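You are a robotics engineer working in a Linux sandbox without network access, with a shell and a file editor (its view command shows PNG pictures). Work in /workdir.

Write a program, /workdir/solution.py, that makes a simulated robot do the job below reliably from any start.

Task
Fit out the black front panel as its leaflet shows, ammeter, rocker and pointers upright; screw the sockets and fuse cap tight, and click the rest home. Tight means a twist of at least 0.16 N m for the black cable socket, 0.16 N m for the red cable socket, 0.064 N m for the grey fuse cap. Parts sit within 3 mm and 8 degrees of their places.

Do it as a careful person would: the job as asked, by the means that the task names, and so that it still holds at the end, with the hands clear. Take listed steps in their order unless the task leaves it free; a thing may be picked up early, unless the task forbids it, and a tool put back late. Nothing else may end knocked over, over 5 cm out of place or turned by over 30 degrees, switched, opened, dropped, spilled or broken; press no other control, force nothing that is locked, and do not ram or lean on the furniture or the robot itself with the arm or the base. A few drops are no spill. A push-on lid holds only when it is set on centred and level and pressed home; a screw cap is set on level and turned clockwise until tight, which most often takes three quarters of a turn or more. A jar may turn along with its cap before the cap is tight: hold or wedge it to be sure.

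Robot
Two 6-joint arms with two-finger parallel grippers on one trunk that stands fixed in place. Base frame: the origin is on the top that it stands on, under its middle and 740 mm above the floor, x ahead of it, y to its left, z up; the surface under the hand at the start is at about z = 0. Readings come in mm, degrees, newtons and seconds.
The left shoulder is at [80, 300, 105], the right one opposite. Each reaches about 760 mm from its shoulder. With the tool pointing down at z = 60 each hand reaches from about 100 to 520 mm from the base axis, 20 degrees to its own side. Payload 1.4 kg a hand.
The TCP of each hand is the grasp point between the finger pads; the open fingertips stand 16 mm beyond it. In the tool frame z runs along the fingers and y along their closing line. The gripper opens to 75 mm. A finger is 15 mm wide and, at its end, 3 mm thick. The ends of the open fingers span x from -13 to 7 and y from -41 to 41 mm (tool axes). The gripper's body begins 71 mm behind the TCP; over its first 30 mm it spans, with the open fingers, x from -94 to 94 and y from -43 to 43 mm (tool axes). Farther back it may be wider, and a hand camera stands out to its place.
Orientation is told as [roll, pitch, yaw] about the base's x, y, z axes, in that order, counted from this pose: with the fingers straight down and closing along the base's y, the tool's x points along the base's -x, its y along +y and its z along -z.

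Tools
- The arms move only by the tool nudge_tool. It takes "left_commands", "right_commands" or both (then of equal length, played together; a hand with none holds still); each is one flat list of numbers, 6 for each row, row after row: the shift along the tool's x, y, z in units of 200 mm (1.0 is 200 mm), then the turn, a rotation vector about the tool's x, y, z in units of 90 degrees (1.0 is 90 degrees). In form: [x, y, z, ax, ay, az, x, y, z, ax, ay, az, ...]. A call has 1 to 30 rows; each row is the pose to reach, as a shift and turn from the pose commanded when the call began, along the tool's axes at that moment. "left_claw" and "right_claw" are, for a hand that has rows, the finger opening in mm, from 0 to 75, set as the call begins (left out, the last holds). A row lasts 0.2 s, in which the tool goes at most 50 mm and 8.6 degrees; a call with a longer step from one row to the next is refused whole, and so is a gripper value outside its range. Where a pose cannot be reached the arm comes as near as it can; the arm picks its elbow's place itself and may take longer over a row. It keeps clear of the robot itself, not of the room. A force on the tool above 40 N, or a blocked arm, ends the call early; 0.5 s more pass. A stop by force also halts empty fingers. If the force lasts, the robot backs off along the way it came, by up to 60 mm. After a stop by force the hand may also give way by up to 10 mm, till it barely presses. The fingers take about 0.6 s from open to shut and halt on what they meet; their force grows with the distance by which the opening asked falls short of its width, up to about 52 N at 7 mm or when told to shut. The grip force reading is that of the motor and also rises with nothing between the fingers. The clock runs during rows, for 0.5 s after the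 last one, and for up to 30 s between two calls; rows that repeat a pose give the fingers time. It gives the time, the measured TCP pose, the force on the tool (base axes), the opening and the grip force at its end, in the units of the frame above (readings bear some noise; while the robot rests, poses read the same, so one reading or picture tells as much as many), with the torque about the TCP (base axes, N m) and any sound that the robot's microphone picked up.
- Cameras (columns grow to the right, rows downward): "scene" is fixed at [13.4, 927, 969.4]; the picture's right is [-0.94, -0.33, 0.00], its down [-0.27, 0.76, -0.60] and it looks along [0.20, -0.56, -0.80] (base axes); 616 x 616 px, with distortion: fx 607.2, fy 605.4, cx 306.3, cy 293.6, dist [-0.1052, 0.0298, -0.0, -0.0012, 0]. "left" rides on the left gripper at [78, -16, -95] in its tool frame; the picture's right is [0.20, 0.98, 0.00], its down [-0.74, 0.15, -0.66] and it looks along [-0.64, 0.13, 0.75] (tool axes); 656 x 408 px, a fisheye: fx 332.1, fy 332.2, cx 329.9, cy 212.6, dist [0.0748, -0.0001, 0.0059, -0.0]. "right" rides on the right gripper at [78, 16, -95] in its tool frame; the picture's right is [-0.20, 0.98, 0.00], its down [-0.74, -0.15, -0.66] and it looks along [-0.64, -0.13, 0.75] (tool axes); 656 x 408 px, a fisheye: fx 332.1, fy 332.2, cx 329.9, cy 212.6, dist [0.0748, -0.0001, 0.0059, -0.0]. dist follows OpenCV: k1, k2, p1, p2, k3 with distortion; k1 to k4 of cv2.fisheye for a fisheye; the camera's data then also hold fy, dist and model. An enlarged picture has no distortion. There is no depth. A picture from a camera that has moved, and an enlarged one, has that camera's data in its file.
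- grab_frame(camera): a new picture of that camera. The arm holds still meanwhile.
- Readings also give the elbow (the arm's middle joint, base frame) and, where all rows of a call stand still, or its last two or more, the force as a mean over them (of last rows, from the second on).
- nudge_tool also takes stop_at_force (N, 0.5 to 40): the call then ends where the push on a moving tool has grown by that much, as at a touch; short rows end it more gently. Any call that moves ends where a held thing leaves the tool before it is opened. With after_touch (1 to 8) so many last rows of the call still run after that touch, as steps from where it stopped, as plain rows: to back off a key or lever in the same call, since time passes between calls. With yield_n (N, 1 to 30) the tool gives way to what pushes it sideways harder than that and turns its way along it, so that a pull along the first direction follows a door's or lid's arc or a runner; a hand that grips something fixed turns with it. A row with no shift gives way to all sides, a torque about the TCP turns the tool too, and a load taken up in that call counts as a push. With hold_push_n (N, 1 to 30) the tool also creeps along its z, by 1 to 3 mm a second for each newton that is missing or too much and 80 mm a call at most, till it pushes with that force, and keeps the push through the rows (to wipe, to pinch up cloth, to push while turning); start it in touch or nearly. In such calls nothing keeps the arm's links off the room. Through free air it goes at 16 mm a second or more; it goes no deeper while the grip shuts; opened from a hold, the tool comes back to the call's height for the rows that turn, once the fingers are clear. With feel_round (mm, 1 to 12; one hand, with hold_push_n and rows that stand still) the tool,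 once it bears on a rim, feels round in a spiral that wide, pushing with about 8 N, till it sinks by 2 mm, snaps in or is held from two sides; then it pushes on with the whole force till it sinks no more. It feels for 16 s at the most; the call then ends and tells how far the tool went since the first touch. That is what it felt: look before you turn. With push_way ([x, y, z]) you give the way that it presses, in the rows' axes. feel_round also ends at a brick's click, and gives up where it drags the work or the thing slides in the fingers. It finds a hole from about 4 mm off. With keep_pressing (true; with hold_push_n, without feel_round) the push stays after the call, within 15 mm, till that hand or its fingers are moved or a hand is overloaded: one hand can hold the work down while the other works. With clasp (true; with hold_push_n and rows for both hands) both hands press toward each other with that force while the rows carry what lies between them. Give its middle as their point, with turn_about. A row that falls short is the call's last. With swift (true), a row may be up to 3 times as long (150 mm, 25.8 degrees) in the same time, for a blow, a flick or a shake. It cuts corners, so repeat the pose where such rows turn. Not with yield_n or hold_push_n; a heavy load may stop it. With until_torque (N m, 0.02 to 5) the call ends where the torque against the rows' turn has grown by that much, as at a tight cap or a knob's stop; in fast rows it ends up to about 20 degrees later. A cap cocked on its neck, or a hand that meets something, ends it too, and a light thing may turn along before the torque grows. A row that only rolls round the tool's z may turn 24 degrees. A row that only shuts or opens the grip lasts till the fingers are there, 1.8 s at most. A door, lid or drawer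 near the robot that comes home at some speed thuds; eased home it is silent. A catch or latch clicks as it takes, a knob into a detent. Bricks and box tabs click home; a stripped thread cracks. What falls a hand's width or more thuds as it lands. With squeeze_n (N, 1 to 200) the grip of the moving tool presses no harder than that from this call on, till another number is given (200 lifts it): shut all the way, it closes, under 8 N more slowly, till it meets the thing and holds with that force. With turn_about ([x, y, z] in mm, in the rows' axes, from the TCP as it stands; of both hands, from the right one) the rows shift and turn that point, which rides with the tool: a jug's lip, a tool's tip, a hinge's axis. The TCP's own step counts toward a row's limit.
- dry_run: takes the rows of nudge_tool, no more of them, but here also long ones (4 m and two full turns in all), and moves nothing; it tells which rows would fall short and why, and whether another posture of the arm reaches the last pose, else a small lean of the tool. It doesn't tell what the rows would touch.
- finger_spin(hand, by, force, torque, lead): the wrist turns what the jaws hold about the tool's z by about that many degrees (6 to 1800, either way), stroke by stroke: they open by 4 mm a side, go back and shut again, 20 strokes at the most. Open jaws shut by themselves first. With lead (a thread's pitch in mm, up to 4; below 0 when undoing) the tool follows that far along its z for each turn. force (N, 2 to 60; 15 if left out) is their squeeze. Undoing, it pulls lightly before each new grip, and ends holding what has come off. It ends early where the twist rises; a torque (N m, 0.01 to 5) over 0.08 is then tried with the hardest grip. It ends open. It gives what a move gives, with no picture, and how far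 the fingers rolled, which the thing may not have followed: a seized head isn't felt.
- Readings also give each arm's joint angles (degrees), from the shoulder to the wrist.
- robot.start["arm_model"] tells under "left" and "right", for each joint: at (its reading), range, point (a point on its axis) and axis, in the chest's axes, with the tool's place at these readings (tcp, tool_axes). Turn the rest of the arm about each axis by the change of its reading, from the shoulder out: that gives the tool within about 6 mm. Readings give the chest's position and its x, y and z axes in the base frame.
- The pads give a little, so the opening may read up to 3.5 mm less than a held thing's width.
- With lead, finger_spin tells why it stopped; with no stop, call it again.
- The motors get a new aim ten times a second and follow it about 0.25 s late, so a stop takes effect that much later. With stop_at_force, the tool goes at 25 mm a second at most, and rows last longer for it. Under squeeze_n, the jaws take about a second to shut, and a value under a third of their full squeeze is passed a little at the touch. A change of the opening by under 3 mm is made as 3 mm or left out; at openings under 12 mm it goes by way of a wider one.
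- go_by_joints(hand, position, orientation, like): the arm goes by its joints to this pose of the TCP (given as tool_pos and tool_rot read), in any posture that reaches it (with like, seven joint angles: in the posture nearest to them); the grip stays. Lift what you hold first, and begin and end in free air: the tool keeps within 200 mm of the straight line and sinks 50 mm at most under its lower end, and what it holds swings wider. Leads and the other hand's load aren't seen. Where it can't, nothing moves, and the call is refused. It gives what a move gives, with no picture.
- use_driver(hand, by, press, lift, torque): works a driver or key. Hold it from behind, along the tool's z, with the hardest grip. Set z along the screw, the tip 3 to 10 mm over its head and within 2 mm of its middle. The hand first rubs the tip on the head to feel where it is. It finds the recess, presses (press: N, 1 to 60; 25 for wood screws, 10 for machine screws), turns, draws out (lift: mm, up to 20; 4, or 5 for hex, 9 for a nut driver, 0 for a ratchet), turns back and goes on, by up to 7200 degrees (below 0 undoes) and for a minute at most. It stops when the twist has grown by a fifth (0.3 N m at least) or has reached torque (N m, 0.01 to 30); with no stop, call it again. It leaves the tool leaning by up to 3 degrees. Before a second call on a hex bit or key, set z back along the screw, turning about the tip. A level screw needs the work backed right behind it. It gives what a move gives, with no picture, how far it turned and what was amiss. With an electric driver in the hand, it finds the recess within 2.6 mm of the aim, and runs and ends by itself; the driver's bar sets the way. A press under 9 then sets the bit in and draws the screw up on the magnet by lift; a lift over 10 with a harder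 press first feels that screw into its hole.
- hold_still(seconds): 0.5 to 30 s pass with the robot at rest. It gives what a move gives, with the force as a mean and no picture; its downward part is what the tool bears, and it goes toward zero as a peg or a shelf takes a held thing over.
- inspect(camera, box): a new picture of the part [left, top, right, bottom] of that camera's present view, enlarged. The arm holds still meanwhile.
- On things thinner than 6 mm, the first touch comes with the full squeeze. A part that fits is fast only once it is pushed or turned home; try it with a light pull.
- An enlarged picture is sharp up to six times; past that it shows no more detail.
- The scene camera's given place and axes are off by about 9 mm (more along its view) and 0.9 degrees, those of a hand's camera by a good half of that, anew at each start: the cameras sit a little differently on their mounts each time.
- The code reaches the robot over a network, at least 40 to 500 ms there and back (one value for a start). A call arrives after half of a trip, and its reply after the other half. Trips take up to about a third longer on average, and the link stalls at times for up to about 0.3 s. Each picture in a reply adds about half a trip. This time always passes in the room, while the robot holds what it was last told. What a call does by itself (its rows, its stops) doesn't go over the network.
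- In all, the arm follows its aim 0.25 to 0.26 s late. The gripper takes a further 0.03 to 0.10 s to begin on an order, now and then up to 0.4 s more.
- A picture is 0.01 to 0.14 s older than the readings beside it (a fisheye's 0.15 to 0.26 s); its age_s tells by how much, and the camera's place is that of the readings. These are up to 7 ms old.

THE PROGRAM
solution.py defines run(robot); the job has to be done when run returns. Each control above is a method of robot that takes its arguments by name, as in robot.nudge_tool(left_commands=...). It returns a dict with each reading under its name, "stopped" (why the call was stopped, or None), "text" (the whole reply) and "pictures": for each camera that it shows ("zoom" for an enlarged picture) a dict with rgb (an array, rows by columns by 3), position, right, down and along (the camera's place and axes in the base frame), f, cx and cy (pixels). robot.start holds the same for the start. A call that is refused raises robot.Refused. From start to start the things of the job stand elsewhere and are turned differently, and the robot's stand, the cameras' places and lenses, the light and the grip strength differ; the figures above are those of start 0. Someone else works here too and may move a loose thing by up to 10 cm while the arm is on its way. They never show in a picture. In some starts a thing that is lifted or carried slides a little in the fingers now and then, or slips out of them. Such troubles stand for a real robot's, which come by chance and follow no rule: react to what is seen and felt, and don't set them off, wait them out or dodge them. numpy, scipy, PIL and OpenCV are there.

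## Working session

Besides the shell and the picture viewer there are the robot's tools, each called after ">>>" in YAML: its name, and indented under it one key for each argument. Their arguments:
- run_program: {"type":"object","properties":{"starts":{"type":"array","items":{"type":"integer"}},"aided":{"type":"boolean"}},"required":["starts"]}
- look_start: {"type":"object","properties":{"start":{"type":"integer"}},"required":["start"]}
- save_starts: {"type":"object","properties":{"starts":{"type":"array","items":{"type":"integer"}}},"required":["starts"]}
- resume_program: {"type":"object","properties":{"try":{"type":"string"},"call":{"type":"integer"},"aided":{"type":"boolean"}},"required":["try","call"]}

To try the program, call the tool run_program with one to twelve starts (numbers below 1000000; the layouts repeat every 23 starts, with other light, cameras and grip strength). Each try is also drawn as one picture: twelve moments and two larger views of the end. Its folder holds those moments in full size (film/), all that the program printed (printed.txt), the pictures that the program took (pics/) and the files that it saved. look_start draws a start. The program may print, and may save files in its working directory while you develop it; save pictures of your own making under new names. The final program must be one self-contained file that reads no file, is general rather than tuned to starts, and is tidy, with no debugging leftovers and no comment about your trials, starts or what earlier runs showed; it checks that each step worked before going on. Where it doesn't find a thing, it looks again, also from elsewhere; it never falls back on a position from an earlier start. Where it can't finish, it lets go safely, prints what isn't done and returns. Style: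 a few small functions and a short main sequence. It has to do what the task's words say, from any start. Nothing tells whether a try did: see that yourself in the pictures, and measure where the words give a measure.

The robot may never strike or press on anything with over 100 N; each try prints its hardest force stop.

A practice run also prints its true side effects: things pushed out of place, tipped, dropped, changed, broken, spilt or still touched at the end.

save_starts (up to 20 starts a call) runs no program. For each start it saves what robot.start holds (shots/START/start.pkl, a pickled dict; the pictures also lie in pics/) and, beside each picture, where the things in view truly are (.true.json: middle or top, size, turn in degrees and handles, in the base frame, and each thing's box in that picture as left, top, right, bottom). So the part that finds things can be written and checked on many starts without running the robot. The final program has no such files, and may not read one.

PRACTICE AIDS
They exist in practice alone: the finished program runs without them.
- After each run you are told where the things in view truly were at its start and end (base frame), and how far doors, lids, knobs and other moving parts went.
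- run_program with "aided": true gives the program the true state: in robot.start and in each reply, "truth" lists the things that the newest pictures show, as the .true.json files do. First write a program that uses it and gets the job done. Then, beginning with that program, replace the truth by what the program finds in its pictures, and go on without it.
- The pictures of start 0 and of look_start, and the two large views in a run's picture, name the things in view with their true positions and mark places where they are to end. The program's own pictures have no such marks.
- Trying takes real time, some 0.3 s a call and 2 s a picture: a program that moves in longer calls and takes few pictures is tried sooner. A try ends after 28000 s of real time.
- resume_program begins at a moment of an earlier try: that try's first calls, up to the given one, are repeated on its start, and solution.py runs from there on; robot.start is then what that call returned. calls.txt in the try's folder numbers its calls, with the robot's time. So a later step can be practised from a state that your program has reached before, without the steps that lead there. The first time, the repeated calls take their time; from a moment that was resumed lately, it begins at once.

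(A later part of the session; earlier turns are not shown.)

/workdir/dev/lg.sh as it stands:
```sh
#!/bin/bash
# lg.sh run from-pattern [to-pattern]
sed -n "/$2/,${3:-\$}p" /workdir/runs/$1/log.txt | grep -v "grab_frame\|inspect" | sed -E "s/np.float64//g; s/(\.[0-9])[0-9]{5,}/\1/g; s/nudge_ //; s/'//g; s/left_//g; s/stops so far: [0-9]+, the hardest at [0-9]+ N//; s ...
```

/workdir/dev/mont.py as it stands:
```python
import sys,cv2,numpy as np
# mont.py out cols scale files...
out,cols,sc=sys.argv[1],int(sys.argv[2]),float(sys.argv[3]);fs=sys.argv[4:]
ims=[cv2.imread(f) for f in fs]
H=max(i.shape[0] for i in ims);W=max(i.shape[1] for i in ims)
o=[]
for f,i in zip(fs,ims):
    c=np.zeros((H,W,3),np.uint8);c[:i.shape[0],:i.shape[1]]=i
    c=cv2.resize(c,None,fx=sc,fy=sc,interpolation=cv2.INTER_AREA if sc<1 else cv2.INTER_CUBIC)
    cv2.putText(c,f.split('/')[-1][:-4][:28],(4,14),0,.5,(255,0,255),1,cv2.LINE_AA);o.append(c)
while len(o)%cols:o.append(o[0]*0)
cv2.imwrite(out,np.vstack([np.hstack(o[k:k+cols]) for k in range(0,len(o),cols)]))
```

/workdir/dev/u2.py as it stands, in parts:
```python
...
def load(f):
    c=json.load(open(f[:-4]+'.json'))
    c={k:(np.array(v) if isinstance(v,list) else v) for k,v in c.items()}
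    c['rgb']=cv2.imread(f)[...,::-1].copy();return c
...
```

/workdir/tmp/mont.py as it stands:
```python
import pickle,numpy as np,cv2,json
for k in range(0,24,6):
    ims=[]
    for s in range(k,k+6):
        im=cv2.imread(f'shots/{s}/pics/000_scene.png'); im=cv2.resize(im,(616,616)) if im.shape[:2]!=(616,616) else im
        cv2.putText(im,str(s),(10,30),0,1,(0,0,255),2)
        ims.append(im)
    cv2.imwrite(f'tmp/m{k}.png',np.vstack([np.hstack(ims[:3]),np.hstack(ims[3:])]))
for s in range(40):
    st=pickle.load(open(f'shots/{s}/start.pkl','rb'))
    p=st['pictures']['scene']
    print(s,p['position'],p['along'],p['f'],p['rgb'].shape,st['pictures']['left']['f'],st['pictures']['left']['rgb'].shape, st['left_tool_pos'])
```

```bash
cd /workdir; for s in 5 6 15; do echo "--- $s"; dev/lg.sh 019_start$s "===== ammeter" | grep -E "^(=====|above|dipped|dragged|righted|sunk|seen|touch|pressed|spun)|heard" | sed -E 's/^#[0-9]+ .*heard: ([a-z, ]*).*/HEARD \1/; s/(\.[0-9])[0-9]/\1/g; s/\[ /[/; s/ +\]/]/' | awk '/^(above|=====|seen)/{printf "\n"} {printf "%s; ", $0}' | cut -c1-260; echo; done
```

```text
--- 5

===== ammeter; 
above 45 [2.6 2.5 7.2 4.6 -5.0 -0.2]; dipped 45 [1.6 2.4 1.4 5.3 -5.4 0.2]; dragged 45 [1.5 1.6 1.5 6.3 -6.7 0.6]; righted 45 [-0.6 0.2 -5.1 1.8 -1.2 0.1]; sunk 45 [0.0 1.1 -19.2 1.1 -0.6 0.2]; 
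seen [-0.0 0.3 2.1 0.0 -0.1 0.5] 0.6; touch [-0.5 0.4 -2.0 -0.0 -0.5 -0.0]; HEARD snap ; pressed [2.4 -0.7 -1.8 -0.1 -4.3 0.1]; 
seen [0.0 1.8 1.5 -0.0 -0.1 0.6] 0.6; 
===== rocker; 
above 315 [1.7 -2.6 6.4 -6.4 -6.5 0.1]; dipped 315 [3.7 -2.3 -2.1 -6.3 -6.7 -0.]; dragged 315 [0.1 2.9 -3.5 -6.7 -7.2 -0.0]; righted 315 [-0.9 2.8 -5.4 -0.6 -1.0 -0.0]; sunk 315 [0.4 2.0 -19.5 -0.1 -0.5 0.1]; 
seen [-0.1 1.2 -0.6 -0.5 -0.3 -0.8] 0.4; touch [-0.7 -0.4 -2.5 0.0 -0.4 0.2]; HEARD snap ; pressed [5.1 -0.1 -2.1 -0.0 -2.7 0.3]; 
seen [0.4 1.1 0.9 -0.2 -0.4 0.4] 0.5; 
===== green lens; 
===== yellow lens; 
above 180 [-1.7 -0.1 6.3 -0.1 11.9 -0.0]; dipped 180 [-0.1 -0.7 -0.7 -0.2 11.7 0.0]; dragged 180 [5.2 0.2 -1.1 -0.0 11.7 -0.0]; righted 180 [6.7 -0.4 -0.6 -0.1 -0.1 -0.0]; sunk 180 [7.4 -0.3 -1.3 -0.0 -2.5 0.7]; 
above 180 [-1.3 -0.2 7.4 -0.3 12.0 0.0]; dipped 180 [0.7 -1.0 -1.3 -0.3 11.6 0.1]; dragged 180 [6.0 -1.0 -2.0 0.2 11.5 -0.1]; righted 180 [8.7 -1.6 -1.4 0.1 -0.4 0.3]; sunk 180 [10.3 -2.5 -2.0 -0.7 -2.5 0.7]; 
above 180 [-1.3 -0.1 7.2 0.1 11.9 0.0]; dipped 180 [-0.9 -0.3 -2.7 -0.1 11.7 0.2]; dragged 180 [4.7 -0.2 -3.8 0.0 11.7 0.0]; righted 180 [10.2 -2.6 -2.5 -0.8 -0.7 0.4]; sunk 180 [11.0 -2.8 -3.3 -1.3 -2.7 1.0]; 
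seen [0.3 0.0 -0.0 -0.8 -0.6 0.1] 0.1; touch [-0.5 0.3 2.8 -0.1 -0.0 -0.1]; pressed [4.5 -0.6 1.7 -0.0 -3.5 -0.1]; 
seen [-0.0 0.3 -2.4 0.7 -0.7 -0.1] 0.1; 
===== black socket; 
above 180 [-2.0 0.4 6.6 0.1 8.9 0.0]; dipped 180 [-2.3 0.4 -3.4 0.0 9.3 0.0]; dragged 180 [-1.7 1.1 -4.5 0.2 10.7 -0.0]; righted 180 [0.0 -0.0 -5.8 -0.4 1.9 -0.2]; sunk 180 [-2.6 -0.1 -13.4 -0.3 1.4 -0.2]; spun [0.9 1.7 -3.3 1.0 -0.3 -58.3]; spun [6.6 -1.6 -2.
seen [0.2 1. 1.6 0.4 -0.5 -0.6] 0.4; 
===== red socket; 
above 270 [-1.0 -2.1 6.8 -9.1 0.1 -0.1]; dipped 270 [0.5 -3.2 -1.5 -9.5 0.1 -0.0]; dragged 270 [1.6 0.5 -4.5 -10.2 -0.2 0.2]; righted 270 [0.8 1.6 -6.4 -1.3 0.2 0.1]; sunk 270 [0.7 0.0 -12.8 -0.7 0.2 0.1]; spun [-8.1 1.5 -1.8 4.8 2.1 145.5]; spun [-3.0 0.5 -1.
seen [-1.1 -0.1 1.2 -0.2 0.5 -0.6] 0.4; 
===== fuse; 
above 30 [1.1 0.4 6.1 6.1 -10.5 -0.1]; dipped 30 [1.5 0.9 -1.0 6.0 -10.5 -0.0]; dragged 30 [-1.0 -0.1 -3.8 6.4 -11.1 -0.1]; righted 30 [-1.1 -1.1 -7.5 0.4 -1.3 -0.1]; sunk 30 [0.4 -0.7 -24.3 0.1 -0.6 -0.1]; 
seen [0.8 0.9 -0.4 2.0 -0.1 -0.0] 0.2; touch [-0.3 -0.5 -5.6 0.1 -0.2 0.1]; pressed [2.7 0.2 -6.5 -0.3 -2.6 0.3]; 
seen [1.0 1.0 0.2 1.8 -0.8 -0.0] 0.2; 
===== fuse cap; 
above 270 [-0.4 1.5 6.8 -9.2 -0.1 0.0]; dipped 270 [0.3 0.2 -0.2 -9.1 -0.1 -0.2]; dragged 270 [0.8 -0.7 -3.3 -8.1 -0.4 -0.0]; righted 270 [-1.1 0.1 -5.1 0.6 0.3 -0.4]; sunk 270 [-1.6 0.7 -5.0 0.6 0.3 -0.6]; spun [-2.8 -3.4 -1.2 -1.3 1.4 154.5]; spun [-4.5 -3.9
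seen [0.0 -0.3 4.0 0.5 -0.2 0.0] 0.4; 
===== red knob; 
above 30 [-1.9 -1.4 8.9 4.5 -8.2 -0.0]; dipped 30 [0.5 -1.1 -3.0 4.6 -8.5 -0.]; dragged 30 [0.6 0.6 -5.3 4.3 -7.4 -0.0]; righted 30 [0.5 0.7 -7.6 -0.1 0.6 -0.1]; sunk 30 [0.7 -0.2 -9.8 0.1 -0.3 -0.3]; 
seen [0.6 -0.7 2.7 1.1 -1.2 -1.0] 0.3; touch [-0.7 0.3 -1.2 0.0 -0.5 0.2]; HEARD snap ; pressed [2.1 0.8 -1.0 -0.0 -4.0 0.1]; 
seen [0.1 -0.0 3.6 1.7 -1.5 -1.1] 0.3; 
===== blue knob; 
above 330 [-0.9 1.5 6.9 -4.4 -7.7 0.2]; dipped 330 [-2.0 0.0 1.2 -4.8 -8.3 0.1]; dragged 330 [0.3 -1.5 -5.2 -4.5 -7.4 0.3]; righted 330 [0.5 -1.3 -8.1 0.2 -0.1 -0.1]; sunk 330 [0.2 0.0 -10.5 0.1 -0.8 -0.0]; 
seen [-0.0 -0.4 3.0 0.0 0.2 0.0] 0.5; touch [-0.7 -0.8 -1.0 0.0 -0.2 0.2]; HEARD snap ; pressed [0.9 0.2 -0.6 -0.0 -4.2 0.2]; 
seen [-0.5 0.2 1.3 0.1 -0.1 0.3] 0.5; 

--- 6

===== ammeter; 
above 45 [1.4 2.6 7.8 5.3 -4.8 0.1]; dipped 45 [3.2 4.2 2.8 5.5 -5.5 0.2]; dragged 45 [3.1 2.1 2.8 6.5 -6.7 -0.2]; righted 45 [1.8 3.4 2.4 2.3 -1.8 -0.1]; sunk 45 [2.6 4.0 0.9 2.4 -1.9 -0.0]; 
above 45 [0.8 0.9 5.3 5.3 -4.5 -0.0]; dipped 45 [3.0 2.2 -0.3 5.1 -5.3 0.2]; dragged 45 [1.4 -0.6 -0.9 5.8 -6.5 0.2]; righted 45 [-1.6 0.2 -3.6 1.4 -1.0 0.5]; sunk 45 [-0.2 0.5 -18.1 0.6 -0.4 0.3]; 
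seen [-0.5 1.2 2.6 -0.1 0.2 1.0] 0.6; touch [0.2 0.0 -1.7 0.4 -0.3 -0.0]; HEARD snap ; pressed [2.2 0.5 -0.7 4.5 -2.4 -0.2]; 
seen [-0.6 0.3 1.2 0.3 0.4 0.6] 0.6; 
===== rocker; 
above 45 [2.1 2.4 6.7 6.5 -6.3 -0.1]; dipped 45 [2.3 2.8 -0.6 6.5 -6.9 -0.0]; dragged 45 [1.8 1.0 -2.0 7.5 -8.1 0.6]; righted 45 [1.0 1.1 -2.4 1.2 -2.4 0.7]; sunk 45 [1.6 1.1 -3.7 0.5 -2.6 0.5]; 
above 45 [2.6 3.0 6.2 6.4 -6.4 0.1]; dipped 45 [2.9 2.3 -2.2 6.5 -6.8 0.1]; dragged 45 [2.5 1.3 -2.3 7.4 -8.2 0.5]; righted 45 [1.4 1.3 -2.3 1.6 -2.1 0.5]; sunk 45 [2.4 1.0 -4.0 0.5 -2.4 0.0]; 
seen [0.4 -0.1 1.3 0.0 1.1 0.0] 0.0; touch [-0.2 0.3 -12.2 0.0 -1.3 0.1]; pressed [0.6 -0.4 -14.1 0.1 -3.7 0.0]; 
seen [-0.2 1.7 0.7 0.1 0.4 1.7] 0.1; 
===== green lens; 
above 240 [-1.1 -0.7 5.8 -10.4 6.1 0.1]; dipped 240 [0.2 -3.8 2.2 -11.1 5.7 -0.0]; dragged 240 [1.9 -2.7 2.2 -12.2 5.8 -0.4]; righted 240 [3.7 -1.3 1.9 -2.0 -0.3 -0.2]; sunk 240 [6.2 -2.9 1.2 -1.1 -2.5 -0.]; 
above 240 [-0.9 -2.4 7.5 -10.7 6.4 0.1]; dipped 240 [1.2 -3.4 1.8 -11.3 5.1 -0.]; dragged 240 [2.2 -2.6 1.9 -12.7 5.3 -0.5]; righted 240 [2.8 -2.9 1.8 -3.0 -0.8 -0.5]; sunk 240 [5.0 -4.5 1.2 -2.0 -2.9 -0.4]; 
above 210 [-2.0 -0.2 6.3 -6.0 10.8 0.1]; dipped 210 [-1.1 -1.3 2.1 -6.3 10.3 -0.0]; dragged 210 [5.5 0.4 1.3 -7.1 10.1 -0.1]; righted 210 [4.8 0.8 -6.6 -1.2 0.3 -0.2]; sunk 210 [5.2 0.8 -8.4 -0.6 -1.5 0.3]; 
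seen [0.3 -0.0 1.1 0.1 -0.8 -0.2] 0.2; touch [-1.0 -0.7 -1.4 0.6 -0.4 0.0]; HEARD snap ; pressed [0.9 0.4 -0.6 4.6 -2.3 -0.2]; 
seen [0.9 -0.2 1.6 0.4 -0.7 0.0] 0.3; 
===== yellow lens; 
above 210 [-1.9 -1.5 6.3 -6.1 11.0 -0.0]; dipped 210 [-1.5 -2.4 -0.0 -6.7 10.2 -0.0]; dragged 210 [4.0 -1.1 -0.4 -6.9 10.3 -0.5]; righted 210 [5.7 0.0 0.0 -1.7 -0.3 -0.0]; sunk 210 [5.1 -0.3 -0.6 -1.2 -2.1 0.4]; 
above 210 [-1.6 -1.2 7.8 -6.3 10.5 0.0]; dipped 210 [2.2 -2.1 4.7 -6.9 8.9 0.2]; dragged 210 [7.6 -2.2 3.1 -7.2 9.0 -0.0]; righted 210 [8.6 -2.3 4.3 -2.4 -1.2 0.6]; sunk 210 [10.2 -3.6 2.5 -2.3 -3.5 1.5]; 
above 210 [-2.6 -1.1 7.2 -6.2 10.7 -0.0]; dipped 210 [-1.4 -1.4 -0.3 -6.7 9.8 0.0]; dragged 210 [5.7 0.1 -2.6 -7.2 9.8 0.2]; righted 210 [7.0 0.4 -0.2 -1.8 -0.5 0.5]; sunk 210 [7.1 0.1 -0.5 -1.2 -2.9 1.1]; 
seen [0.2 -0.2 0.1 1. -0.4 0.0] 0.1; touch [0.5 0.5 3.4 0.0 -0.1 0.0]; pressed [4.3 3.4 3.6 -0.4 -3.7 -0.0]; 
seen [-0.1 0.7 -3.1 -1.1 1.3 -0.0] 0.2; 
===== black socket; 
above 240 [-0.5 -0.9 6.8 -7.8 4.6 0.0]; dipped 240 [-3.2 -3.5 -1.8 -8.5 5.0 0.3]; dragged 240 [-1.8 0.9 -3.7 -8.9 5.2 -0.2]; righted 240 [-0.6 1.2 -7.0 -1.5 0.5 0.0]; sunk 240 [-1.5 0.1 -13.6 -0.8 0.4 -0.0]; spun [14.8 7.3 -1.5 1.1 -4.2 -30.6]; spun [6.4 8.9 -
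seen [-1.0 1.6 3.3 1.1 0.4 -0.7] 0.3; 
===== red socket; 
above 210 [-1.9 -1.4 6.9 -4.6 7.8 0.2]; dipped 210 [-0.8 -1.2 -4.2 -4.9 7.8 0.1]; dragged 210 [0.1 -1.7 -5.8 -5.7 8.9 0.2]; righted 210 [1.4 -0.1 -8.6 -1.0 1.4 -0.0]; sunk 210 [0.2 -1.5 -14.1 -0.9 0.9 0.0]; spun [-10.5 1.9 -3.3 -4.4 2.7 -173.6]; spun [15.5 1.4
seen [-0.2 1.6 -0.5 -0.1 1.0 -1.4] 0.3; 
===== fuse; 
===== fuse cap; 
above 150 [2.1 -0.8 6.9 4.4 8. -0.0]; dipped 150 [2.1 -1.1 -1.6 4.7 8.1 -0.3]; dragged 150 [-1.8 1.4 -1.5 4.5 7.7 -0.5]; righted 150 [-0.4 -0.0 -2.4 0.3 -0. -0.3]; sunk 150 [-0.6 -0.4 -2.7 0.6 0.9 -0.3]; 
above 150 [1.5 -1.2 7.4 4.7 7.9 0.4]; dipped 150 [2.4 -0.6 -3.7 4.8 7.9 -0.0]; dragged 150 [2.0 -0.2 -4.2 4.4 6.9 -0.0]; righted 150 [1.8 -0.4 -5.3 0.1 -0.4 -0.0]; sunk 150 [1.9 -0.6 -5.6 0.4 0.3 -0.0]; spun [-3.2 5.2 -1.5 -1.8 3.0 -89.3]; spun [-3.0 5.7 -1.5 
seen [-0.9 0.6 -2.5 0.6 0.2 -0.] 0.2; 
===== red knob; 
above 30 [-2.3 -1.3 6.1 4.6 -7.6 -0.1]; dipped 30 [-0.3 -0.4 -1.5 4.9 -8.3 0.1]; dragged 30 [-0.1 0.4 -5.8 4.2 -6.8 0.2]; righted 30 [-0.2 1.1 -6.1 -0.0 0.6 0.3]; sunk 30 [-0.2 0.6 -9.7 0.4 -0.1 0.4]; 
seen [-0.6 0.2 3.7 2.1 -1.5 0.7] 0.3; touch [0.4 -0.2 -1.0 0.0 0.1 0.]; HEARD snap ; pressed [2.4 -1.5 -0.2 0.1 -4.2 0.1]; 
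seen [-1.1 1.1 3.9 2.0 -1.2 -0.1] 0.3; 
===== blue knob; 
above 30 [-2.6 -0.9 6.7 4.7 -7.4 -0.1]; dipped 30 [-0.5 0.6 -4.1 5.0 -8.3 0.3]; dragged 30 [-0.5 1.0 -5.5 4.6 -7.1 0.2]; righted 30 [-0.3 0.9 -6.8 0.2 0.8 0.3]; sunk 30 [-0.4 0.7 -9.3 0.5 -0.3 0.3]; 
seen [-0.6 0.2 3.8 0.2 -0.3 0.0] 0.4; touch [0.0 -0.1 -1.1 -0.1 -0.6 -0.0]; HEARD snap ; pressed [1.3 -0.6 -0.4 -0. -3.4 0.]; 
seen [-0.8 0.9 2. 0.3 -0.4 0.2] 0.5; 

--- 15

===== ammeter; 
above 315 [2.2 -2.4 7.3 -4.9 -5.1 -0.1]; dipped 315 [3.0 -2.3 1.2 -4.9 -5.4 -0.0]; dragged 315 [2.6 -0.8 1.0 -6.1 -6.8 -0.2]; righted 315 [2.4 -0.8 0.6 -1.7 -2.3 0.0]; sunk 315 [3.0 -1.5 -0.4 -0.9 -2.4 0.0]; 
above 315 [2.1 -2.7 6.8 -5.1 -4.9 -0.0]; dipped 315 [2.0 -2.4 0.8 -5.0 -5.3 0.0]; dragged 315 [1.8 -0.5 1.1 -6.0 -6.7 -0.1]; righted 315 [1.6 -0.5 0.9 -1.4 -2.4 0.1]; sunk 315 [1.9 -1.0 -0.3 -0.4 -2.5 0.1]; 
above 315 [1.9 -1.9 7.5 -5.2 -4.8 0.2]; dipped 315 [2.4 -2.6 0.9 -5.1 -5.2 -0.1]; dragged 315 [2.2 -0.8 1.2 -5.9 -6.9 -0.6]; righted 315 [2.1 -0.9 0.7 -1.4 -2.7 -0.4]; sunk 315 [2.3 -1.6 -0.2 -0.4 -2.8 -0.2]; 
seen [0.1 2.1 7.4 1.6 -1.0 -0.9] 0.2; touch [-0.8 0.0 -13.0 0. -2.1 -0.1]; pressed [3.9 2.7 -14.9 -0.7 -3.4 -0.0]; 
seen [0.1 1.1 -2.4 -0.8 0.3 0.0] 0.1; 
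===== rocker; 
above 225 [-2.8 -3.1 7.8 -6.5 6.4 -0.1]; dipped 225 [-1.5 -2.8 -1.7 -6.7 6.0 -0.2]; dragged 225 [-0.2 -0.3 -2.2 -7.8 6.9 -0.5]; righted 225 [-0.0 -0.3 -2.5 -1.7 0.9 -0.2]; sunk 225 [-0.2 -1.5 -3.9 -2. -0.8 0.0]; 
above 225 [-2.3 -2.1 6.6 -6.0 6.6 0.1]; dipped 225 [-2.1 -3.3 -1.9 -6.5 6.3 0.0]; dragged 225 [-0.9 -1.0 -2.4 -8.0 7.2 -0.3]; righted 225 [-0.5 -0.4 -2.4 -2.2 1.3 -0.2]; sunk 225 [-1.4 -2.5 -4.3 -2.2 -0.3 0.0]; 
seen [-0.4 0.1 7.8 3.7 0.7 0.3] 0.2; touch [-2.9 -3.6 0.4 0.8 -1.3 -0.1]; pressed [-4.1 -10.3 12.6 2.2 -3.6 0.1]; 
seen [-0.0 -0.0 -3.6 -1.1 0.1 -0.5] 0.1; 
===== green lens; 
above 210 [-1.6 -2.6 8.7 -6.4 10.4 -0.0]; dipped 210 [-1.3 -1.7 -0.9 -6.6 10.2 -0.2]; dragged 210 [4.4 -0.1 -1.4 -6.9 10.5 -0.5]; righted 210 [4.7 1.3 -5.9 -0.7 -0.1 -0.2]; sunk 210 [3.9 0.5 -11.4 -0.4 -0.9 0.0]; 
seen [0.5 0.0 1.4 -0.0 1.2 0.3] 0.3; touch [-0.4 -0.5 -1.3 0.4 0. 0.0]; HEARD snap ; pressed [1.5 -0.7 -0.5 0.4 -3.7 0.0]; 
seen [1.1 0.0 -1.2 1.2 1.4 -1.0] 0.4; 
===== yellow lens; HEARD thud thud ; 
===== black socket; HEARD thud ; 
===== red socket; 
===== fuse; 
above 330 [1.6 -0.6 6.6 -5.9 -10.3 0.1]; dipped 330 [1.3 -0.2 -6.1 -5.8 -10.3 -0.1]; dragged 330 [0.3 0.6 -6.5 -6.7 -11.7 -0.7]; righted 330 [0.0 1.1 -9.0 -0.4 -1.7 -0.3]; sunk 330 [0.6 0.2 -25.1 -0.0 -0.3 -0.2]; 
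seen [-0.3 0.2 1.3 0.3 -0.0 0.1] 0.2; touch [1.1 0.3 -5.8 0.3 -0.2 -0.0]; pressed [2.9 1.6 -6.2 1.7 -1.2 0.1]; 
seen [0.1 -0.1 2.4 -0.5 -0.5 -0.0] 0.2; 
===== fuse cap; 
above 30 [-2.2 -0.7 7.2 4.3 -7.9 -0.0]; dipped 30 [-1.2 -1.2 5.1 3.8 -8.3 0.0]; dragged 30 [1.0 0.1 4.8 3.0 -7.4 -0.1]; righted 30 [0.3 1.0 5.3 -1.5 0.0 0.3]; sunk 30 [-0.9 -0.0 4.7 -1.3 -0.5 0.2]; 
above 60 [-0.7 -2.1 6.5 7.9 -4.5 -0.1]; dipped 60 [1.1 -0.6 4.7 8.1 -5.3 -0.0]; dragged 60 [2.8 3.6 -3.3 7.1 -4.8 0.1]; righted 60 [2.5 0.7 -5.2 -0.5 -0.1 0.5]; sunk 60 [1.5 -0.6 -5.6 -0.4 -0.2 0.3]; spun [-1.7 -2.1 6.8 -0.1 0.4 -127.4]; spun [0.2 1.0 6.2 0.3 
seen [0.2 -0.2 3.4 -0.0 -0.5 -0.1] 0.4; 
===== red knob; 
above 0 [-2.7 0.3 6.4 0.1 -9. 0.0]; dipped 0 [-0.7 -0.5 -3.6 -0.0 -9.5 0.0]; dragged 0 [-0.2 0.4 -5.1 0.1 -8.3 0.1]; righted 0 [0.1 0.4 -7.3 0.5 0.8 0.2]; sunk 0 [-0.3 0.1 -10.5 0.3 -0.2 0.2]; 
seen [-0.2 -0.1 2.6 -2.1 0.4 0.6] 0.3; touch [1.1 -0.0 -1.2 -0.0 0.0 -0.2]; HEARD snap ; pressed [2.5 -0.4 -0.4 -0.0 -2.8 -0.1]; 
seen [0.1 0.9 0.9 0.3 -0.7 0.4] 0.4; 
===== blue knob; 
above 0 [-2.5 0.6 6.6 -0.0 -8.9 0.1]; dipped 0 [-0.7 -0.1 -3.1 -0.1 -9.5 0.0]; dragged 0 [-0.2 0.2 -5.0 -0.1 -8.0 -0.0]; righted 0 [0.1 0.4 -7.3 0.0 0.9 -0.1]; sunk 0 [-0.1 0.1 -10.1 -0.0 -0.0 -0.1]; 
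seen [-0.6 -0.0 3.3 0.1 0.1 0.7] 0.5; touch [0.3 0.2 -1.1 0.0 0.1 0.0]; HEARD snap ; pressed [2. 0.6 -0.3 0. -2.8 0.]; 
seen [-0.4 -0.6 1.6 0.0 -0.3 0.2] 0.5; 
```

```bash
cd /workdir; dev/lg.sh 019_start6 "===== green" "/===== black/" | grep -E "^(=====|above|dipped|dragged|righted|sunk|in hand|grasp off|local|at )|claw: 0.0" | cut -c1-150; ls runs/019_start6/s*lens*; python3 dev/mont.py tmp/a.png 6 0.7 runs/019_start6/s*lens*
```

```text
===== green lens
at [158.5 206.96 7.62] low -0.38 tilt -0.08 yaw -103.42 0.38
at [155.74 208.18 7.78] low -0.37 tilt -0.09 yaw -105.74 0.3
grasp off [ 0.89 -0.12 -1.08 0.06 0.22 -0.19] held [-19.05 0. -23. 0. 60. 0. ]
#164 3 {claw: 0.0 squeeze_n: 40} t 328.1 [172.8 216.9 19.6] F [-0.6 2.9 4.2] Tz -0.05 w 12.8 33.9 
in hand [ 1.67 0.46 0.49 0.35 -3.88 0.23] 0.43
in hand [ 0.42 -0.07 0.11 -0.28 -0.85 0.03] 0.46
local [-0.19 -1.02 0.89] [-0.06 -0.19 -0.2 ] 0.41
above 240 [ -1.14 -0.78 5.83 -10.44 6.17 0.11]
dipped 240 [ 0.25 -3.86 2.25 -11.18 5.77 -0.04]
dragged 240 [ 1.91 -2.77 2.27 -12.23 5.88 -0.42]
righted 240 [ 3.72 -1.3 1.97 -2.08 -0.33 -0.28]
sunk 240 [ 6.22 -2.95 1.25 -1.15 -2.51 -0. ]
in hand [ 0.47 0.13 0.14 0.06 -0.07 0.18] 0.46
above 240 [ -0.94 -2.48 7.52 -10.74 6.47 0.14]
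dipped 240 [ 1.22 -3.4 1.89 -11.3 5.16 -0. ]
dragged 240 [ 2.24 -2.66 1.9 -12.72 5.39 -0.54]
righted 240 [ 2.82 -2.98 1.86 -3.03 -0.81 -0.56]
sunk 240 [ 5.07 -4.54 1.25 -2.01 -2.96 -0.41]
in hand [ 0.23 0.13 0.18 0.2 0.35 -0.09] 0.41
above 210 [-2.02 -0.26 6.32 -6.06 10.87 0.14]
dipped 210 [-1.18 -1.37 2.12 -6.39 10.32 -0.05]
dragged 210 [ 5.53 0.47 1.32 -7.12 10.19 -0.13]
righted 210 [ 4.89 0.87 -6.65 -1.25 0.35 -0.25]
sunk 210 [ 5.29 0.87 -8.47 -0.64 -1.51 0.32]
===== yellow lens
at [316.85 120.95 7.11] low -0.99 tilt -0.09 yaw 172.89 0.58
at [317.38 123.05 6.98] low -1.08 tilt -0.08 yaw 172.7 0.58
grasp off [ 0.97 0.92 0.58 -0.31 0.31 -0.14] held [-21.92 0. -10.08 0. 95. 0. ]
#213 3 {claw: 0.0 squeeze_n: 40} t 410.2 [333.2 109.3 18.1] F [-0.3 0.0 1.0] Tz -0.02 w 12.8 33.8 
in hand [ 0.27 0.73 -0.19 -0.28 0.43 0. ] 0.62
at [123.35 487.26 7.52] low -0.65 tilt -0.1 yaw -22.07 0.39
at [121.82 485.58 7.15] low -0.86 tilt -0.08 yaw -20.59 0.61
grasp off [ 0.75 0.98 -2.27 -0.02 0.11 -0.37] held [-19.05 0. -23. 0. 60. 0. ]
#233 3 {claw: 0.0 squeeze_n: 40} t 446.1 [115.4 504.2 20.6] F [-3.3 0.4 4.9] Tz -0.03 w 13.7 33.8 
in hand [ 0.77 0.19 -0.08 -0.42 -2.23 0.22] 0.68
in hand [ 0.4 0.05 -0.01 -0.69 -0.11 0.11] 0.73
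local [-0.3 -0.59 0.75] [-0. -0.08 0.06] 0.38
above 210 [-1.97 -1.53 6.36 -6.17 11.01 -0.05]
dipped 210 [-1.59 -2.4 -0.04 -6.77 10.29 -0.08]
dragged 210 [ 4.05 -1.12 -0.42 -6.9 10.33 -0.57]
righted 210 [ 5.7 0.05 0.09 -1.7 -0.34 -0.05]
sunk 210 [ 5.17 -0.31 -0.64 -1.27 -2.13 0.41]
in hand [-1.43 0.03 0.18 0.57 4.52 0.27] 0.63
above 210 [-1.68 -1.26 7.85 -6.34 10.56 0.02]
dipped 210 [ 2.2 -2.19 4.7 -6.94 8.98 0.23]
dragged 210 [ 7.65 -2.21 3.12 -7.21 9.05 -0.03]
righted 210 [ 8.6 -2.35 4.32 -2.45 -1.27 0.64]
sunk 210 [10.21 -3.62 2.53 -2.38 -3.54 1.51]
in hand [-0.56 1.14 0.01 0.5 3.27 0.02] 0.29
above 210 [-2.62 -1.12 7.24 -6.28 10.73 -0.02]
dipped 210 [-1.45 -1.46 -0.36 -6.71 9.89 0.06]
dragged 210 [ 5.7 0.14 -2.67 -7.23 9.86 0.24]
righted 210 [ 7.07 0.45 -0.25 -1.84 -0.59 0.59]
sunk 210 [ 7.11 0.13 -0.58 -1.26 -2.95 1.16]
in hand [-0.8 -0.05 0.29 -0.6 3.33 0.01] 0.29
===== black socket
runs/019_start6/s154_greenlens.png
runs/019_start6/s158_greenlens.png
runs/019_start6/s166_greenlens.png
runs/019_start6/s168_greenlens.png
runs/019_start6/s179_greenlens.png
runs/019_start6/s188_greenlens.png
runs/019_start6/s198_greenlens.png
runs/019_start6/s206_greenlens.png
runs/019_start6/s208_yellowlens.png
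runs/019_start6/s210_yellowlens.png
runs/019_start6/s215_yellowlens.png
runs/019_start6/s224_yellowlens.png
runs/019_start6/s227_yellowlens.png
runs/019_start6/s235_yellowlens.png
runs/019_start6/s237_yellowlens.png
runs/019_start6/s247_yellowlens.png
runs/019_start6/s257_yellowlens.png
runs/019_start6/s266_yellowlens.png
runs/019_start6/s270_yellowlens.png
runs/019_start6/s276_yellowlens.png
```

View /workdir/tmp/a.png

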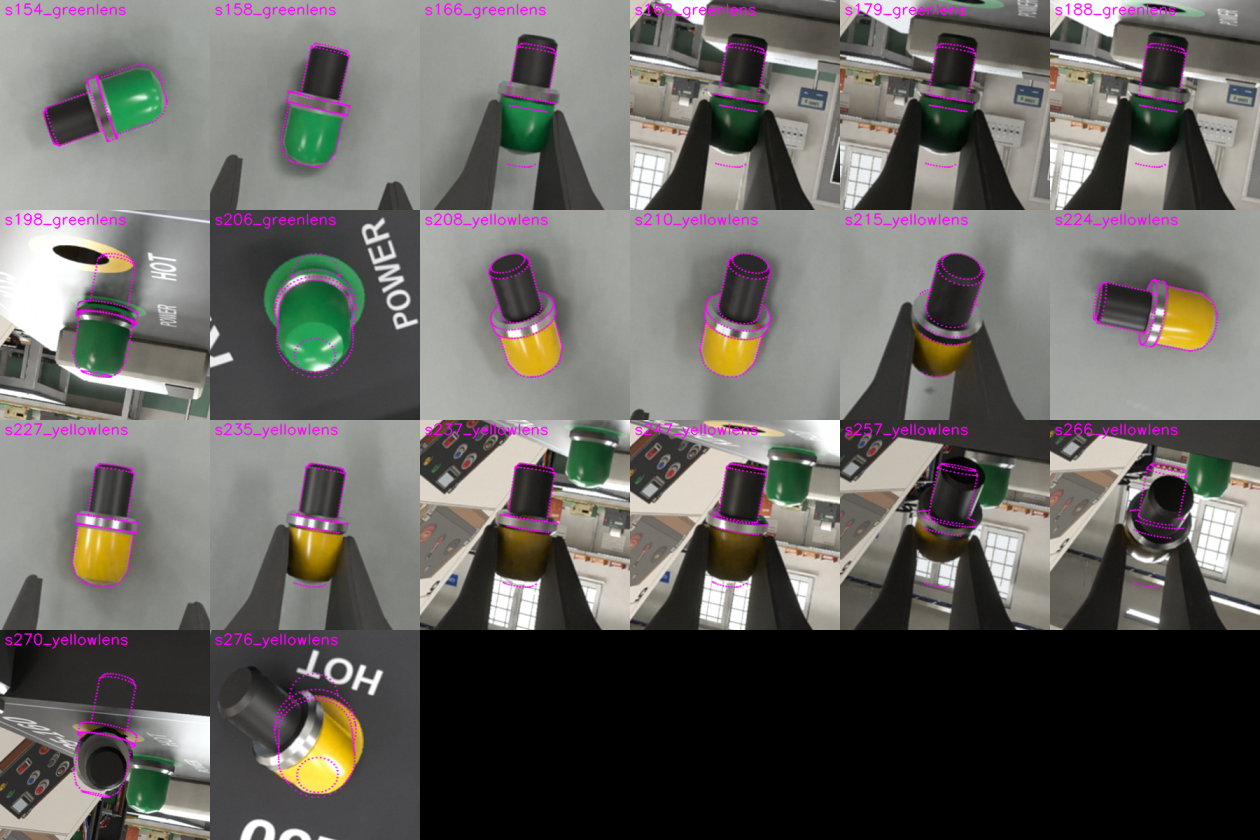

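```bash
cd /workdir; W=330 dev/lg.sh 019_start15 "===== ammeter" | grep -B7 -A5 -E "left the tool|thud|passed its limit" | cut -c1-230
```

```text
seen [ 0.15 2.11 7.47 1.61 -1.03 -0.98] 0.28
#77 20 {claw: 0} t 124.4 [399.8 294.6 104.1] F [-0.4 0.4 0.2] Tz -0.03 w 0.0 45.9 
#78 2 t 125.4 [399.2 294.0 95.7] F [1.1 0.7 4.8] Tz -0.02 w 0.0 45.6 
#79 2 t 126.5 [399.2 293.7 95.2] F [3.1 0.6 9.7] Tz -0.03 w 0.0 46.3 
#80 2 t 127.5 [399.2 294.0 95.0] F [2.3 0.1 11.1] Tz 0.02 w 0.0 45.8 
#81 6 t 129.3 [398.7 294.0 93.4] F [-2.7 0.5 20.9] Tz 0.02 w 0.0 46.2 
touch [ -0.81 0.08 -13.09 0. -2.17 -0.17]
#82 14 {stop_at_force: 24} t 131.6 [393.9 296.8 95.1] F [-1.6 0.6 4.1] Tz -0.01 w 0.0 0.1 / stopped in row 8 (left hand): the force on the tool passed its limit at 41 N (the readings are from after the stop); the commanded pose is
pressed [ 3.99 2.79 -14.92 -0.77 -3.4 -0.07]
#83 2 t 132.7 [400.2 293.1 99.8] F [-1.8 -0.8 -1.1] Tz -0.01 w 0.0 0.0 
#84 2 t 133.7 [399.7 292.9 107.7] F [0.4 0.2 -0.9] Tz 0.01 w 0.0 0.1 
seen [ 0.16 1.19 -2.43 -0.81 0.35 0.02] 0.15
===== rocker
--
measure green lens [(green lens (0.3)) (fuse (0.19)) (fuse cap (0.09))]
at [119.7 482.86 7.24] low -0.8 tilt -0.08 yaw 8.67 0.46
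#188 dry_run every row is in reach
plan direct 14.69 1 30.0
#189 2 {claw: (30.0)} t 324.2 [84.5 489.8 30.2] F [1.1 0.3 1.4] Tz 0.03 w 30.1 0.1 
#190 2 t 325.3 [93.1 494.2 19.5] F [-8.2 -5.3 15.0] Tz 0.7 w 29.4 0.0 
#191 2 t 326.4 [93.7 494.6 18.4] F [-9.2 -9.3 23.8] Tz 1.27 w 29.3 0.0 
#192 2 t 327.5 [94.2 494.5 18.2] F [0.4 -1.5 3.2] Tz 0.13 w 29.9 0.0 / stopped in row 2 (left hand): the force on the tool passed its limit at 40 N (the readings are from after the stop); the commanded pose is now the measured one
grasp off [-0.26 -1.67 -5.91 0.16 -1.48 -1.19] held [-18.02 0. -24.62 0. 55. 0. ]
#193 3 {claw: 0.0 squeeze_n: 40} t 328.7 [94.5 494.5 18.4] F [1.1 -2.1 4.8] Tz 0.13 w 12.5 38.7 
#194 3 t 329.9 [96.1 492.1 50.4] F [1.4 0.3 -2.1] Tz 0.01 w 12.5 38.3 
in hand [ 0.53 0.44 -1.19 -0.71 -1.26 0.07] 0.64
#196 30 t 336.9 [382.2 277.3 124.9] F [-3.1 2.5 -0.9] Tz -0.04 w 12.5 39.0 
--
in hand [ 1.57 0.91 -1.61 0.72 -2.14 0.04] 0.63
#231 30 t 393.3 [168.7 659.5 141.6] F [-1.2 -4.7 -2.1] Tz -0.04 w 12.5 36.6 
#232 4 t 394.7 [165.8 666.7 45.1] F [0.3 -0.4 0.3] Tz -0.03 w 12.5 36.4 
#233 2 t 395.8 [166.6 664.4 27.2] F [0.0 -2.6 0.4] Tz 0.01 w 12.5 36.3 
#234 3 t 397.0 [167.0 665.0 18.3] F [-0.3 0.8 1.3] Tz 0.0 w 12.5 37.0 
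down off [ 3.28 -0.48 0.13 -0.19 0.2 0.2 ]
#235 2 t 398.0 [167.1 664.4 16.6] F [-0.6 -0.7 0.1] Tz -0.02 w 12.5 36.1 
#236 3 {claw: 24.5} t 399.2 [167.2 664.5 16.5] F [-0.2 0.8 0.2] Tz -0.01 w 24.3 0.0 heard: thud thud / 
#237 3 t 400.4 [167.8 664.0 55.7] F [-0.6 -4.4 -1.2] Tz 0.01 w 24.3 0.0 
#238 21 {claw: 75} t 405.3 [181.3 640.5 124.1] F [0.9 2.4 1.3] Tz 0.03 w 74.9 0.1 
measure yellow lens [(fuse (0.07)) (fuse cap (0.05)) (black socket (0.02))]
guess yellow lens 0.2 [364.01 10.98 8.09] -0.09 45.0
#240 27 {claw: 75} t 411.5 [347.0 11.8 119.3] F [0.5 -0.1 0.2] Tz 0.03 w 74.9 0.0 
--
plan direct 2.58 16 47.3
#293 2 {claw: (47.3)} t 518.6 [265.5 503.5 58.7] F [-0.1 0.6 0.2] Tz 0.01 w 46.9 0.0 
#294 2 t 519.6 [266.8 503.3 38.7] F [0.9 -0.7 0.3] Tz 0.02 w 46.9 0.0 
grasp off [-0.8 -0.07 -0.72 0.24 -0.21 0.09] held [ -0. 0. -36. 0. 0. 45.]
#295 3 {claw: 0.0 squeeze_n: 40} t 520.8 [266.1 502.9 37.8] F [-1.6 -1.4 1.2] Tz 0.0 w 34.7 35.3 
#296 3 t 522.0 [264.5 501.5 67.7] F [-0.7 -0.5 -3.1] Tz 0.05 w 34.7 35.2 
in hand [0.93 0.52 0.03 0.93 0.29 0. ] 0.46
#298 26 t 524.8 [268.5 484.1 143.5] F [0.7 -0.4 0.3] Tz 0.01 w 0.0 13.3 heard: thud / / stopped in row 5 (left hand): the held thing left the tool; the commanded pose is now the measured one
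#299 17 {claw: 75} t 528.9 [264.6 489.0 133.1] F [0.3 -0.3 1.1] Tz 0.0 w 74.9 0.0 
measure black socket [(fuse (0.05)) (fuse cap (0.02)) (black socket (0.02))]
guess yellow lens 0.17 [265.13 506.67 15. ] 1.0 0.0
#301 24 {claw: 0} t 534.9 [163.0 159.4 157.5] F [0.0 -1.8 1.2] Tz 0.01 w 0.0 0.2 
#303 10 {claw: 0} t 537.6 [285.6 66.0 207.6] F [-1.8 1.5 -2.3] Tz -0.08 w 0.0 0.0 
--
#328 3 {claw: (47.2)} t 601.9 [438.8 9.6 55.8] F [2.6 -1.5 0.1] Tz 0.02 w 47.2 0.1 
#329 2 {claw: (47.2)} t 602.9 [443.1 6.2 61.8] F [2.6 -1.3 0.3] Tz 0.02 w 47.2 0.1 
#330 2 t 604.0 [441.4 4.7 37.6] F [-1.4 2.2 -0.7] Tz -0.01 w 47.2 0.1 
#331 2 t 605.0 [443.7 2.4 43.4] F [-1.6 1.8 -0.9] Tz 0.01 w 47.2 0.1 
#332 2 t 606.0 [440.0 4.6 36.2] F [-6.6 6.2 -2.4] Tz 0.01 w 47.2 0.1 
grasp off [ 0.21 -2.24 2.63 0.56 0.03 0.02] held [ -2.09 -0. -35.91 5.24 3.02 119.91]
#333 3 {claw: 0.0 squeeze_n: 40} t 607.2 [441.0 4.4 37.6] F [-2.9 1.5 0.1] Tz 0.01 w 34.7 35.5 
#334 3 t 608.9 [443.2 2.5 72.9] F [-6.1 4.5 -2.8] Tz 0.0 w 11.8 0.0 / stopped in row 3 (left hand): the held thing left the tool; the commanded pose is now the measured one
in hand [-0.65 -0.12 -0.02 -0.77 0.24 -0.01] 0.03
#336 26 t 615.0 [126.5 504.4 59.9] F [0.2 -0.2 0.1] Tz -0.02 w 0.0 14.6 
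#337 2 t 616.0 [124.9 502.6 42.9] F [0.0 -0.3 0.7] Tz -0.01 w 0.0 14.7 
#338 4 t 617.4 [125.5 504.2 31.3] F [0.2 0.4 1.2] Tz 0.01 w 0.0 14.4 
down off [ 0.25 0.04 -5.52 -0.31 0.05 0.05]
```

```bash
cd /workdir; python3 - <<'E'
import pickle,numpy as np
L=pickle.load(open('tmp/layouts.pkl','rb'))
print(type(L),len(L)); k=list(L)[0] if isinstance(L,dict) else 0; print(L[k] if not isinstance(L[k],dict) else list(L[k].items())[:3])
N=['ammeter','mains rocker','green lamp lens','yellow lamp lens','black cable socket','red cable socket','panel fuse','grey fuse cap','red pointer knob','blue pointer knob']
for k in (sorted(L) if isinstance(L,dict) else range(len(L))):
    if k>22: break
    print(k,' | '.join((f"{L[k][n]['centre'][0]:3.0f},{L[k][n]['centre'][1]:3.0f} {L[k][n]['tilt']:2.0f}" if n in L[k] else '     -    ') for n in N))
E
```

```text
<class 'dict'> 23
[('panel fuse', {'name': 'panel fuse', 'centre': [250.0, 160.0, 19.0], 'size': [10.0, 10.0, 38.0], 'yaw': 104.0, 'tilt': 0, 'foot_top_z': [0.0, 38.0], 'box': [107, -187, 168, -145]}), ('ammeter', {'name': 'ammeter', 'centre': [388.0, 633.0, 18.0], 'size': [52.0, 52.0, 35.0], 'yaw': -103.0, 'tilt': 0, 'foot_top_z': [0.0, 35.0], 'box': [619, 149, 682, 217]}), ('mains rocker', {'name': 'mains rocker', 'centre': [363.0, 223.0, 17.0], 'size': [24.0, 32.0, 34.0], 'yaw': -92.0, 'tilt': 0, 'foot_top_z': [0.0, 34.0], 'box': [193, -3, 247, 66]})]
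0 388,633  0 | 363,223  0 | 132,339 95 | 454,132 95 | 409,738  0 | 100,463  0 | 250,160  0 | 166,605  0 | 278,700  0 | 426,283  0
1 375,546  0 | 397,155 82 | 128,370 95 | 240, 89 95 | 129,505  0 |      -     | 132,107  0 | 102,656  0 | 346,629  0 | 156,150  0
2 459,660  0 | 337,152 82 | 235,505 95 | 557,190 95 | 306,660  0 | 426,265  0 | 161,247  0 | 181,567  0 | 356,542  0 | 177,397  0
3 462,580  0 | 421,135 82 | 279,269 95 | 480,248 95 | 213,524  0 | 241,183  0 | 580,112  0 | 231,300  0 | 394,612  0 | 344,175  0
4 391,502  0 | 425,218  0 | 572, 80 95 | 425, 81 95 | 445,615  0 | 252,122  0 | 508, 76  0 | 198,365  0 | 231,499  0 | 237,200  0
5 411,520  0 | 412, 22 82 | 384,215 95 | 256,199 95 | 150,494  0 | 215,257  0 | 220, 99  0 | 269,556  0 | 218,344  0 | 416,114  0
6 413,582  0 | 460,133 82 | 170,205 95 | 327,118 95 | 273,544  0 | 295,191  0 | 423,182  0 | 396,657  0 | 442,662  0 | 172,365  0
7 433,569  0 | 463,222 82 | 183,288 95 | 291,137 95 | 270,563  0 | 246,263  0 | 226,513  0 | 351,529  0 | 315,636  0 | 349,164  0
8 315,441  0 | 380,-15 82 | 178,100 95 | 367,167 95 | 217,256  0 | 595, 26  0 | 458, 63  0 | 213,394  0 | 213,481  0 | 503, 13  0
9 375,604  0 | 489,187 82 | 378,154 95 | 330,174 95 | 229,659  0 | 418,232  0 | 256,136  0 | 110,664  0 | 120,447  0 | 327,319  0
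10 437,456  0 | 465, 89 82 | 588, 80 95 | 373,173 95 | 357,490  0 |  91, 86  0 | 235,288  0 | 146,440  0 | 159,510  0 | 214,173  0
11 406,647  0 | 521,185  0 | 336,251 95 | 385,322 95 | 147,468  0 | 256,271  0 | 460,171  0 | 498,662  0 | 225,361  0 | 486,229  0
12 455,608  0 | 508,102 82 | 226,260 95 | 290,119 95 | 194,343  0 | 491,166  0 | 487,524  0 | 249,660  0 | 372,611  0 | 132,184  0
13 356,640  0 | 454,259 90 | 205,334 95 | 220,466 95 | 259,580  0 | 168,222  0 | 398,124  0 | 387,551  0 | 332,534  0 | 262,193  0
14 391,567  0 | 423,145 82 | 252,268 95 | 472,531 95 | 466,671  0 | 217,122  0 | 500,111  0 | 199,428  0 | 196,487  0 | 324,127  0
15 335,408  0 | 310,-105 82 | 381, 10 95 | 194, 78 95 | 269,493  0 | 447, 14  0 | 410,123  0 | 216,548  0 | 224,430  0 | 271,-39  0
16 361,625  0 | 368,228  0 | 173,227 95 | 159,412 95 | 377,707  0 | 429,262  0 | 279,148  0 | 433,590  0 | 139,620  0 | 202,281  0
17 462,567  0 | 444,270  0 | 522,114 95 | 345,123 95 | 209,527  0 | 215,418  0 | 209,167  0 | 329,544  0 | 367,672  0 | 128,380  0
18 375,547  0 | 508, 27 82 | 502,147 95 | 493, 97 95 | 203,412  0 | 262,213  0 | 478,228  0 | 120,423  0 | 458,577  0 | 185,299  0
19 383,631  0 | 373,142 82 | 444,155 95 | 485,566 95 | 150,333  0 | 174,435  0 | 478,211  0 | 218,576  0 | 277,656  0 | 187,273  0
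20 449,603  0 | 523,108 82 | 322,126 95 | 348,266 95 | 262,220  0 | 144,179  0 | 233,577  0 | 325,658  0 | 295,607  0 | 172,433  0
21 424,453  0 | 437, 56 82 | 178,215 95 | 427,105 95 | 379,528  0 |  52,141  0 | 174,149  0 | 246,433  0 | 332,414  0 | 115,  6  0
22 441,604  0 | 526,123 82 | 397,186 95 | 228,467 95 | 364,662  0 | 432,311  0 | 480,323  0 | 389,718  0 | 167,549  0 | 162,408  0
```

```bash
cd /workdir; cat tmp/f3.py; cat tmp/f4.py; ls runs/019_start5/s*rocker* runs/019_start6/s*rocker* runs/019_start15/s*rocker*; python3 dev/mont.py tmp/a.png 7 0.6 runs/019_start5/s*rocker* runs/019_start6/s*rocker*
```

```text
exec(open('/workdir/dev/u2.py').read())
V=[]
for run in ('014_start6','014_start15','014_start5'):
    P=pickle.load(open(f'runs/{run}/state031.pkl','rb'))['panel']
    for v in views_of(run):
        if 'dist' in v.lens and v.n<=16 or (run,v.n) in (('014_start6',43),('014_start6',44)):
            T,s=fit(v,PANEL,P,(3,3,3,1,1,1),reaches=(2,1,.5,.5))
            if s>.6 and 'dist' in v.lens: V.append((v,T))
print(len(V))
def hole(x): return Shape([(None,block(1,1,-3,-2,x[0],x[1]))],[oblong(x[2],x[3],0,x[0],x[1])],[((0,0,-500),(0,1,-500))],step=2)
for x0 in ((68,45,46,46),(2,-62,28,20)):
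    print(fit_params(lambda x:[(v,hole(x),T) for v,T in V],x0,(2,2,2,2)))
def rh(x): return Shape([(None,block(1,1,-3,-2,x[0],x[1]))],[circle(x[2],0,x[0],x[1],24)],[((0,0,-500),(0,1,-500))],step=4)
for x0 in ((-75,60,22.6),(-75,-60,22.6),(72,-22,10.8),(72,-64,10.8)):
    print(fit_params(lambda x:[(v,rh(x),T) for v,T in V],x0,(2,2,2),reaches=(1,.6,.4)))
exec(open('/workdir/dev/u2.py').read())
p=PARTS[0]
g=lambda V,n:[v for v in V if v.n==n][0]
A,B,C=views_of('014_start5'),views_of('014_start15'),views_of('014_start6')
PA,PB=[pickle.load(open(f'runs/014_start{s}/state031.pkl','rb'))['panel'] for s in (5,15)]
L=[(g(A,33),upright(433.3,514.8,-28.9)),(g(A,41),g(A,41).pose@DOWN@motion([-4.86+2,.5,-39.5,0,10,0])),(g(B,34),upright(319.6,412.8,17.5,-3)),(g(B,37),upright(320.5,409.2,17.2,-1)),(g(C,33),upright(396.2,590.1,33.2)),(g(B,55),PB@shift(68,46,-23))]
L=[(v,fit(v,p.shape,T,(3,3,3,1,1,3),reaches=(4,3,2,1,.5,.5))[0]) for v,T in L]
def mk(x):
    b=x[3];t=34.6
    sh=Shape([("dark", block(x[0],x[0], 0, x[1])), ("pale", np.vstack([block(52-2*b, 52-2*b, x[1], t),block(52,52-2*b,x[1]+x[2],t-b),block(52-2*b,52,x[1]+x[2],t-b)]))],
      [oblong(x[4],x[5],t+.2,x[6]),oblong(x[7],x[5],t+.2,x[6]-x[4]/2+x[7]/2)],[((0,0,-500),(0,1,-500))])
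    return sh
N=8
def build(x):
    sh=mk(x);return [(v,sh,T@motion(x[N+6*i:N+6+6*i])) for i,(v,T) in enumerate(L)]
x=fit_params(build,np.r_[44,22,1.2,1.3,46,46,0,10,np.zeros(6*len(L))],np.r_[1,1,1,1,2,2,1,2,np.tile([3,3,3,1,1,2],len(L))],reaches=(2,1,.6,.4,.3),verbose=False);print(x[:N],x[N:].reshape(-1,6))
o=build(x);print([six(T) for v,s,T in o]);print(six(inv(PB)@o[-1][2]),six(DOWN@inv(o[1][0].pose)@o[1][2]))
v,sh,T=o[1];a=draw(v,[(sh,T)],1,(150,180,560,560));v,sh,T=o[3];save('tmp/a.png',tile([a,draw(v,[(sh,T)],1,(130,180,540,560))],2))
runs/019_start15/s087_rocker.png
runs/019_start15/s089_rocker.png
runs/019_start15/s096_rocker.png
runs/019_start15/s105_rocker.png
runs/019_start15/s107_rocker.png
runs/019_start15/s115_rocker.png
runs/019_start15/s125_rocker.png
runs/019_start15/s128_rocker.png
runs/019_start15/s134_rocker.png
runs/019_start15/s137_rocker.png
runs/019_start15/s148_rocker.png
runs/019_start15/s158_rocker.png
runs/019_start15/s164_rocker.png
runs/019_start5/s062_rocker.png
runs/019_start5/s064_rocker.png
runs/019_start5/s067_rocker.png
runs/019_start5/s070_rocker.png
runs/019_start5/s073_rocker.png
runs/019_start5/s082_rocker.png
runs/019_start5/s091_rocker.png
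runs/019_start5/s094_rocker.png
runs/019_start5/s100_rocker.png
runs/019_start5/s109_rocker.png
runs/019_start5/s111_rocker.png
runs/019_start5/s116_rocker.png
runs/019_start5/s118_rocker.png
runs/019_start5/s130_rocker.png
runs/019_start5/s136_rocker.png
runs/019_start6/s075_rocker.png
runs/019_start6/s077_rocker.png
runs/019_start6/s083_rocker.png
runs/019_start6/s093_rocker.png
runs/019_start6/s096_rocker.png
runs/019_start6/s103_rocker.png
runs/019_start6/s112_rocker.png
runs/019_start6/s114_rocker.png
runs/019_start6/s119_rocker.png
runs/019_start6/s121_rocker.png
runs/019_start6/s132_rocker.png
runs/019_start6/s143_rocker.png
runs/019_start6/s152_rocker.png
```

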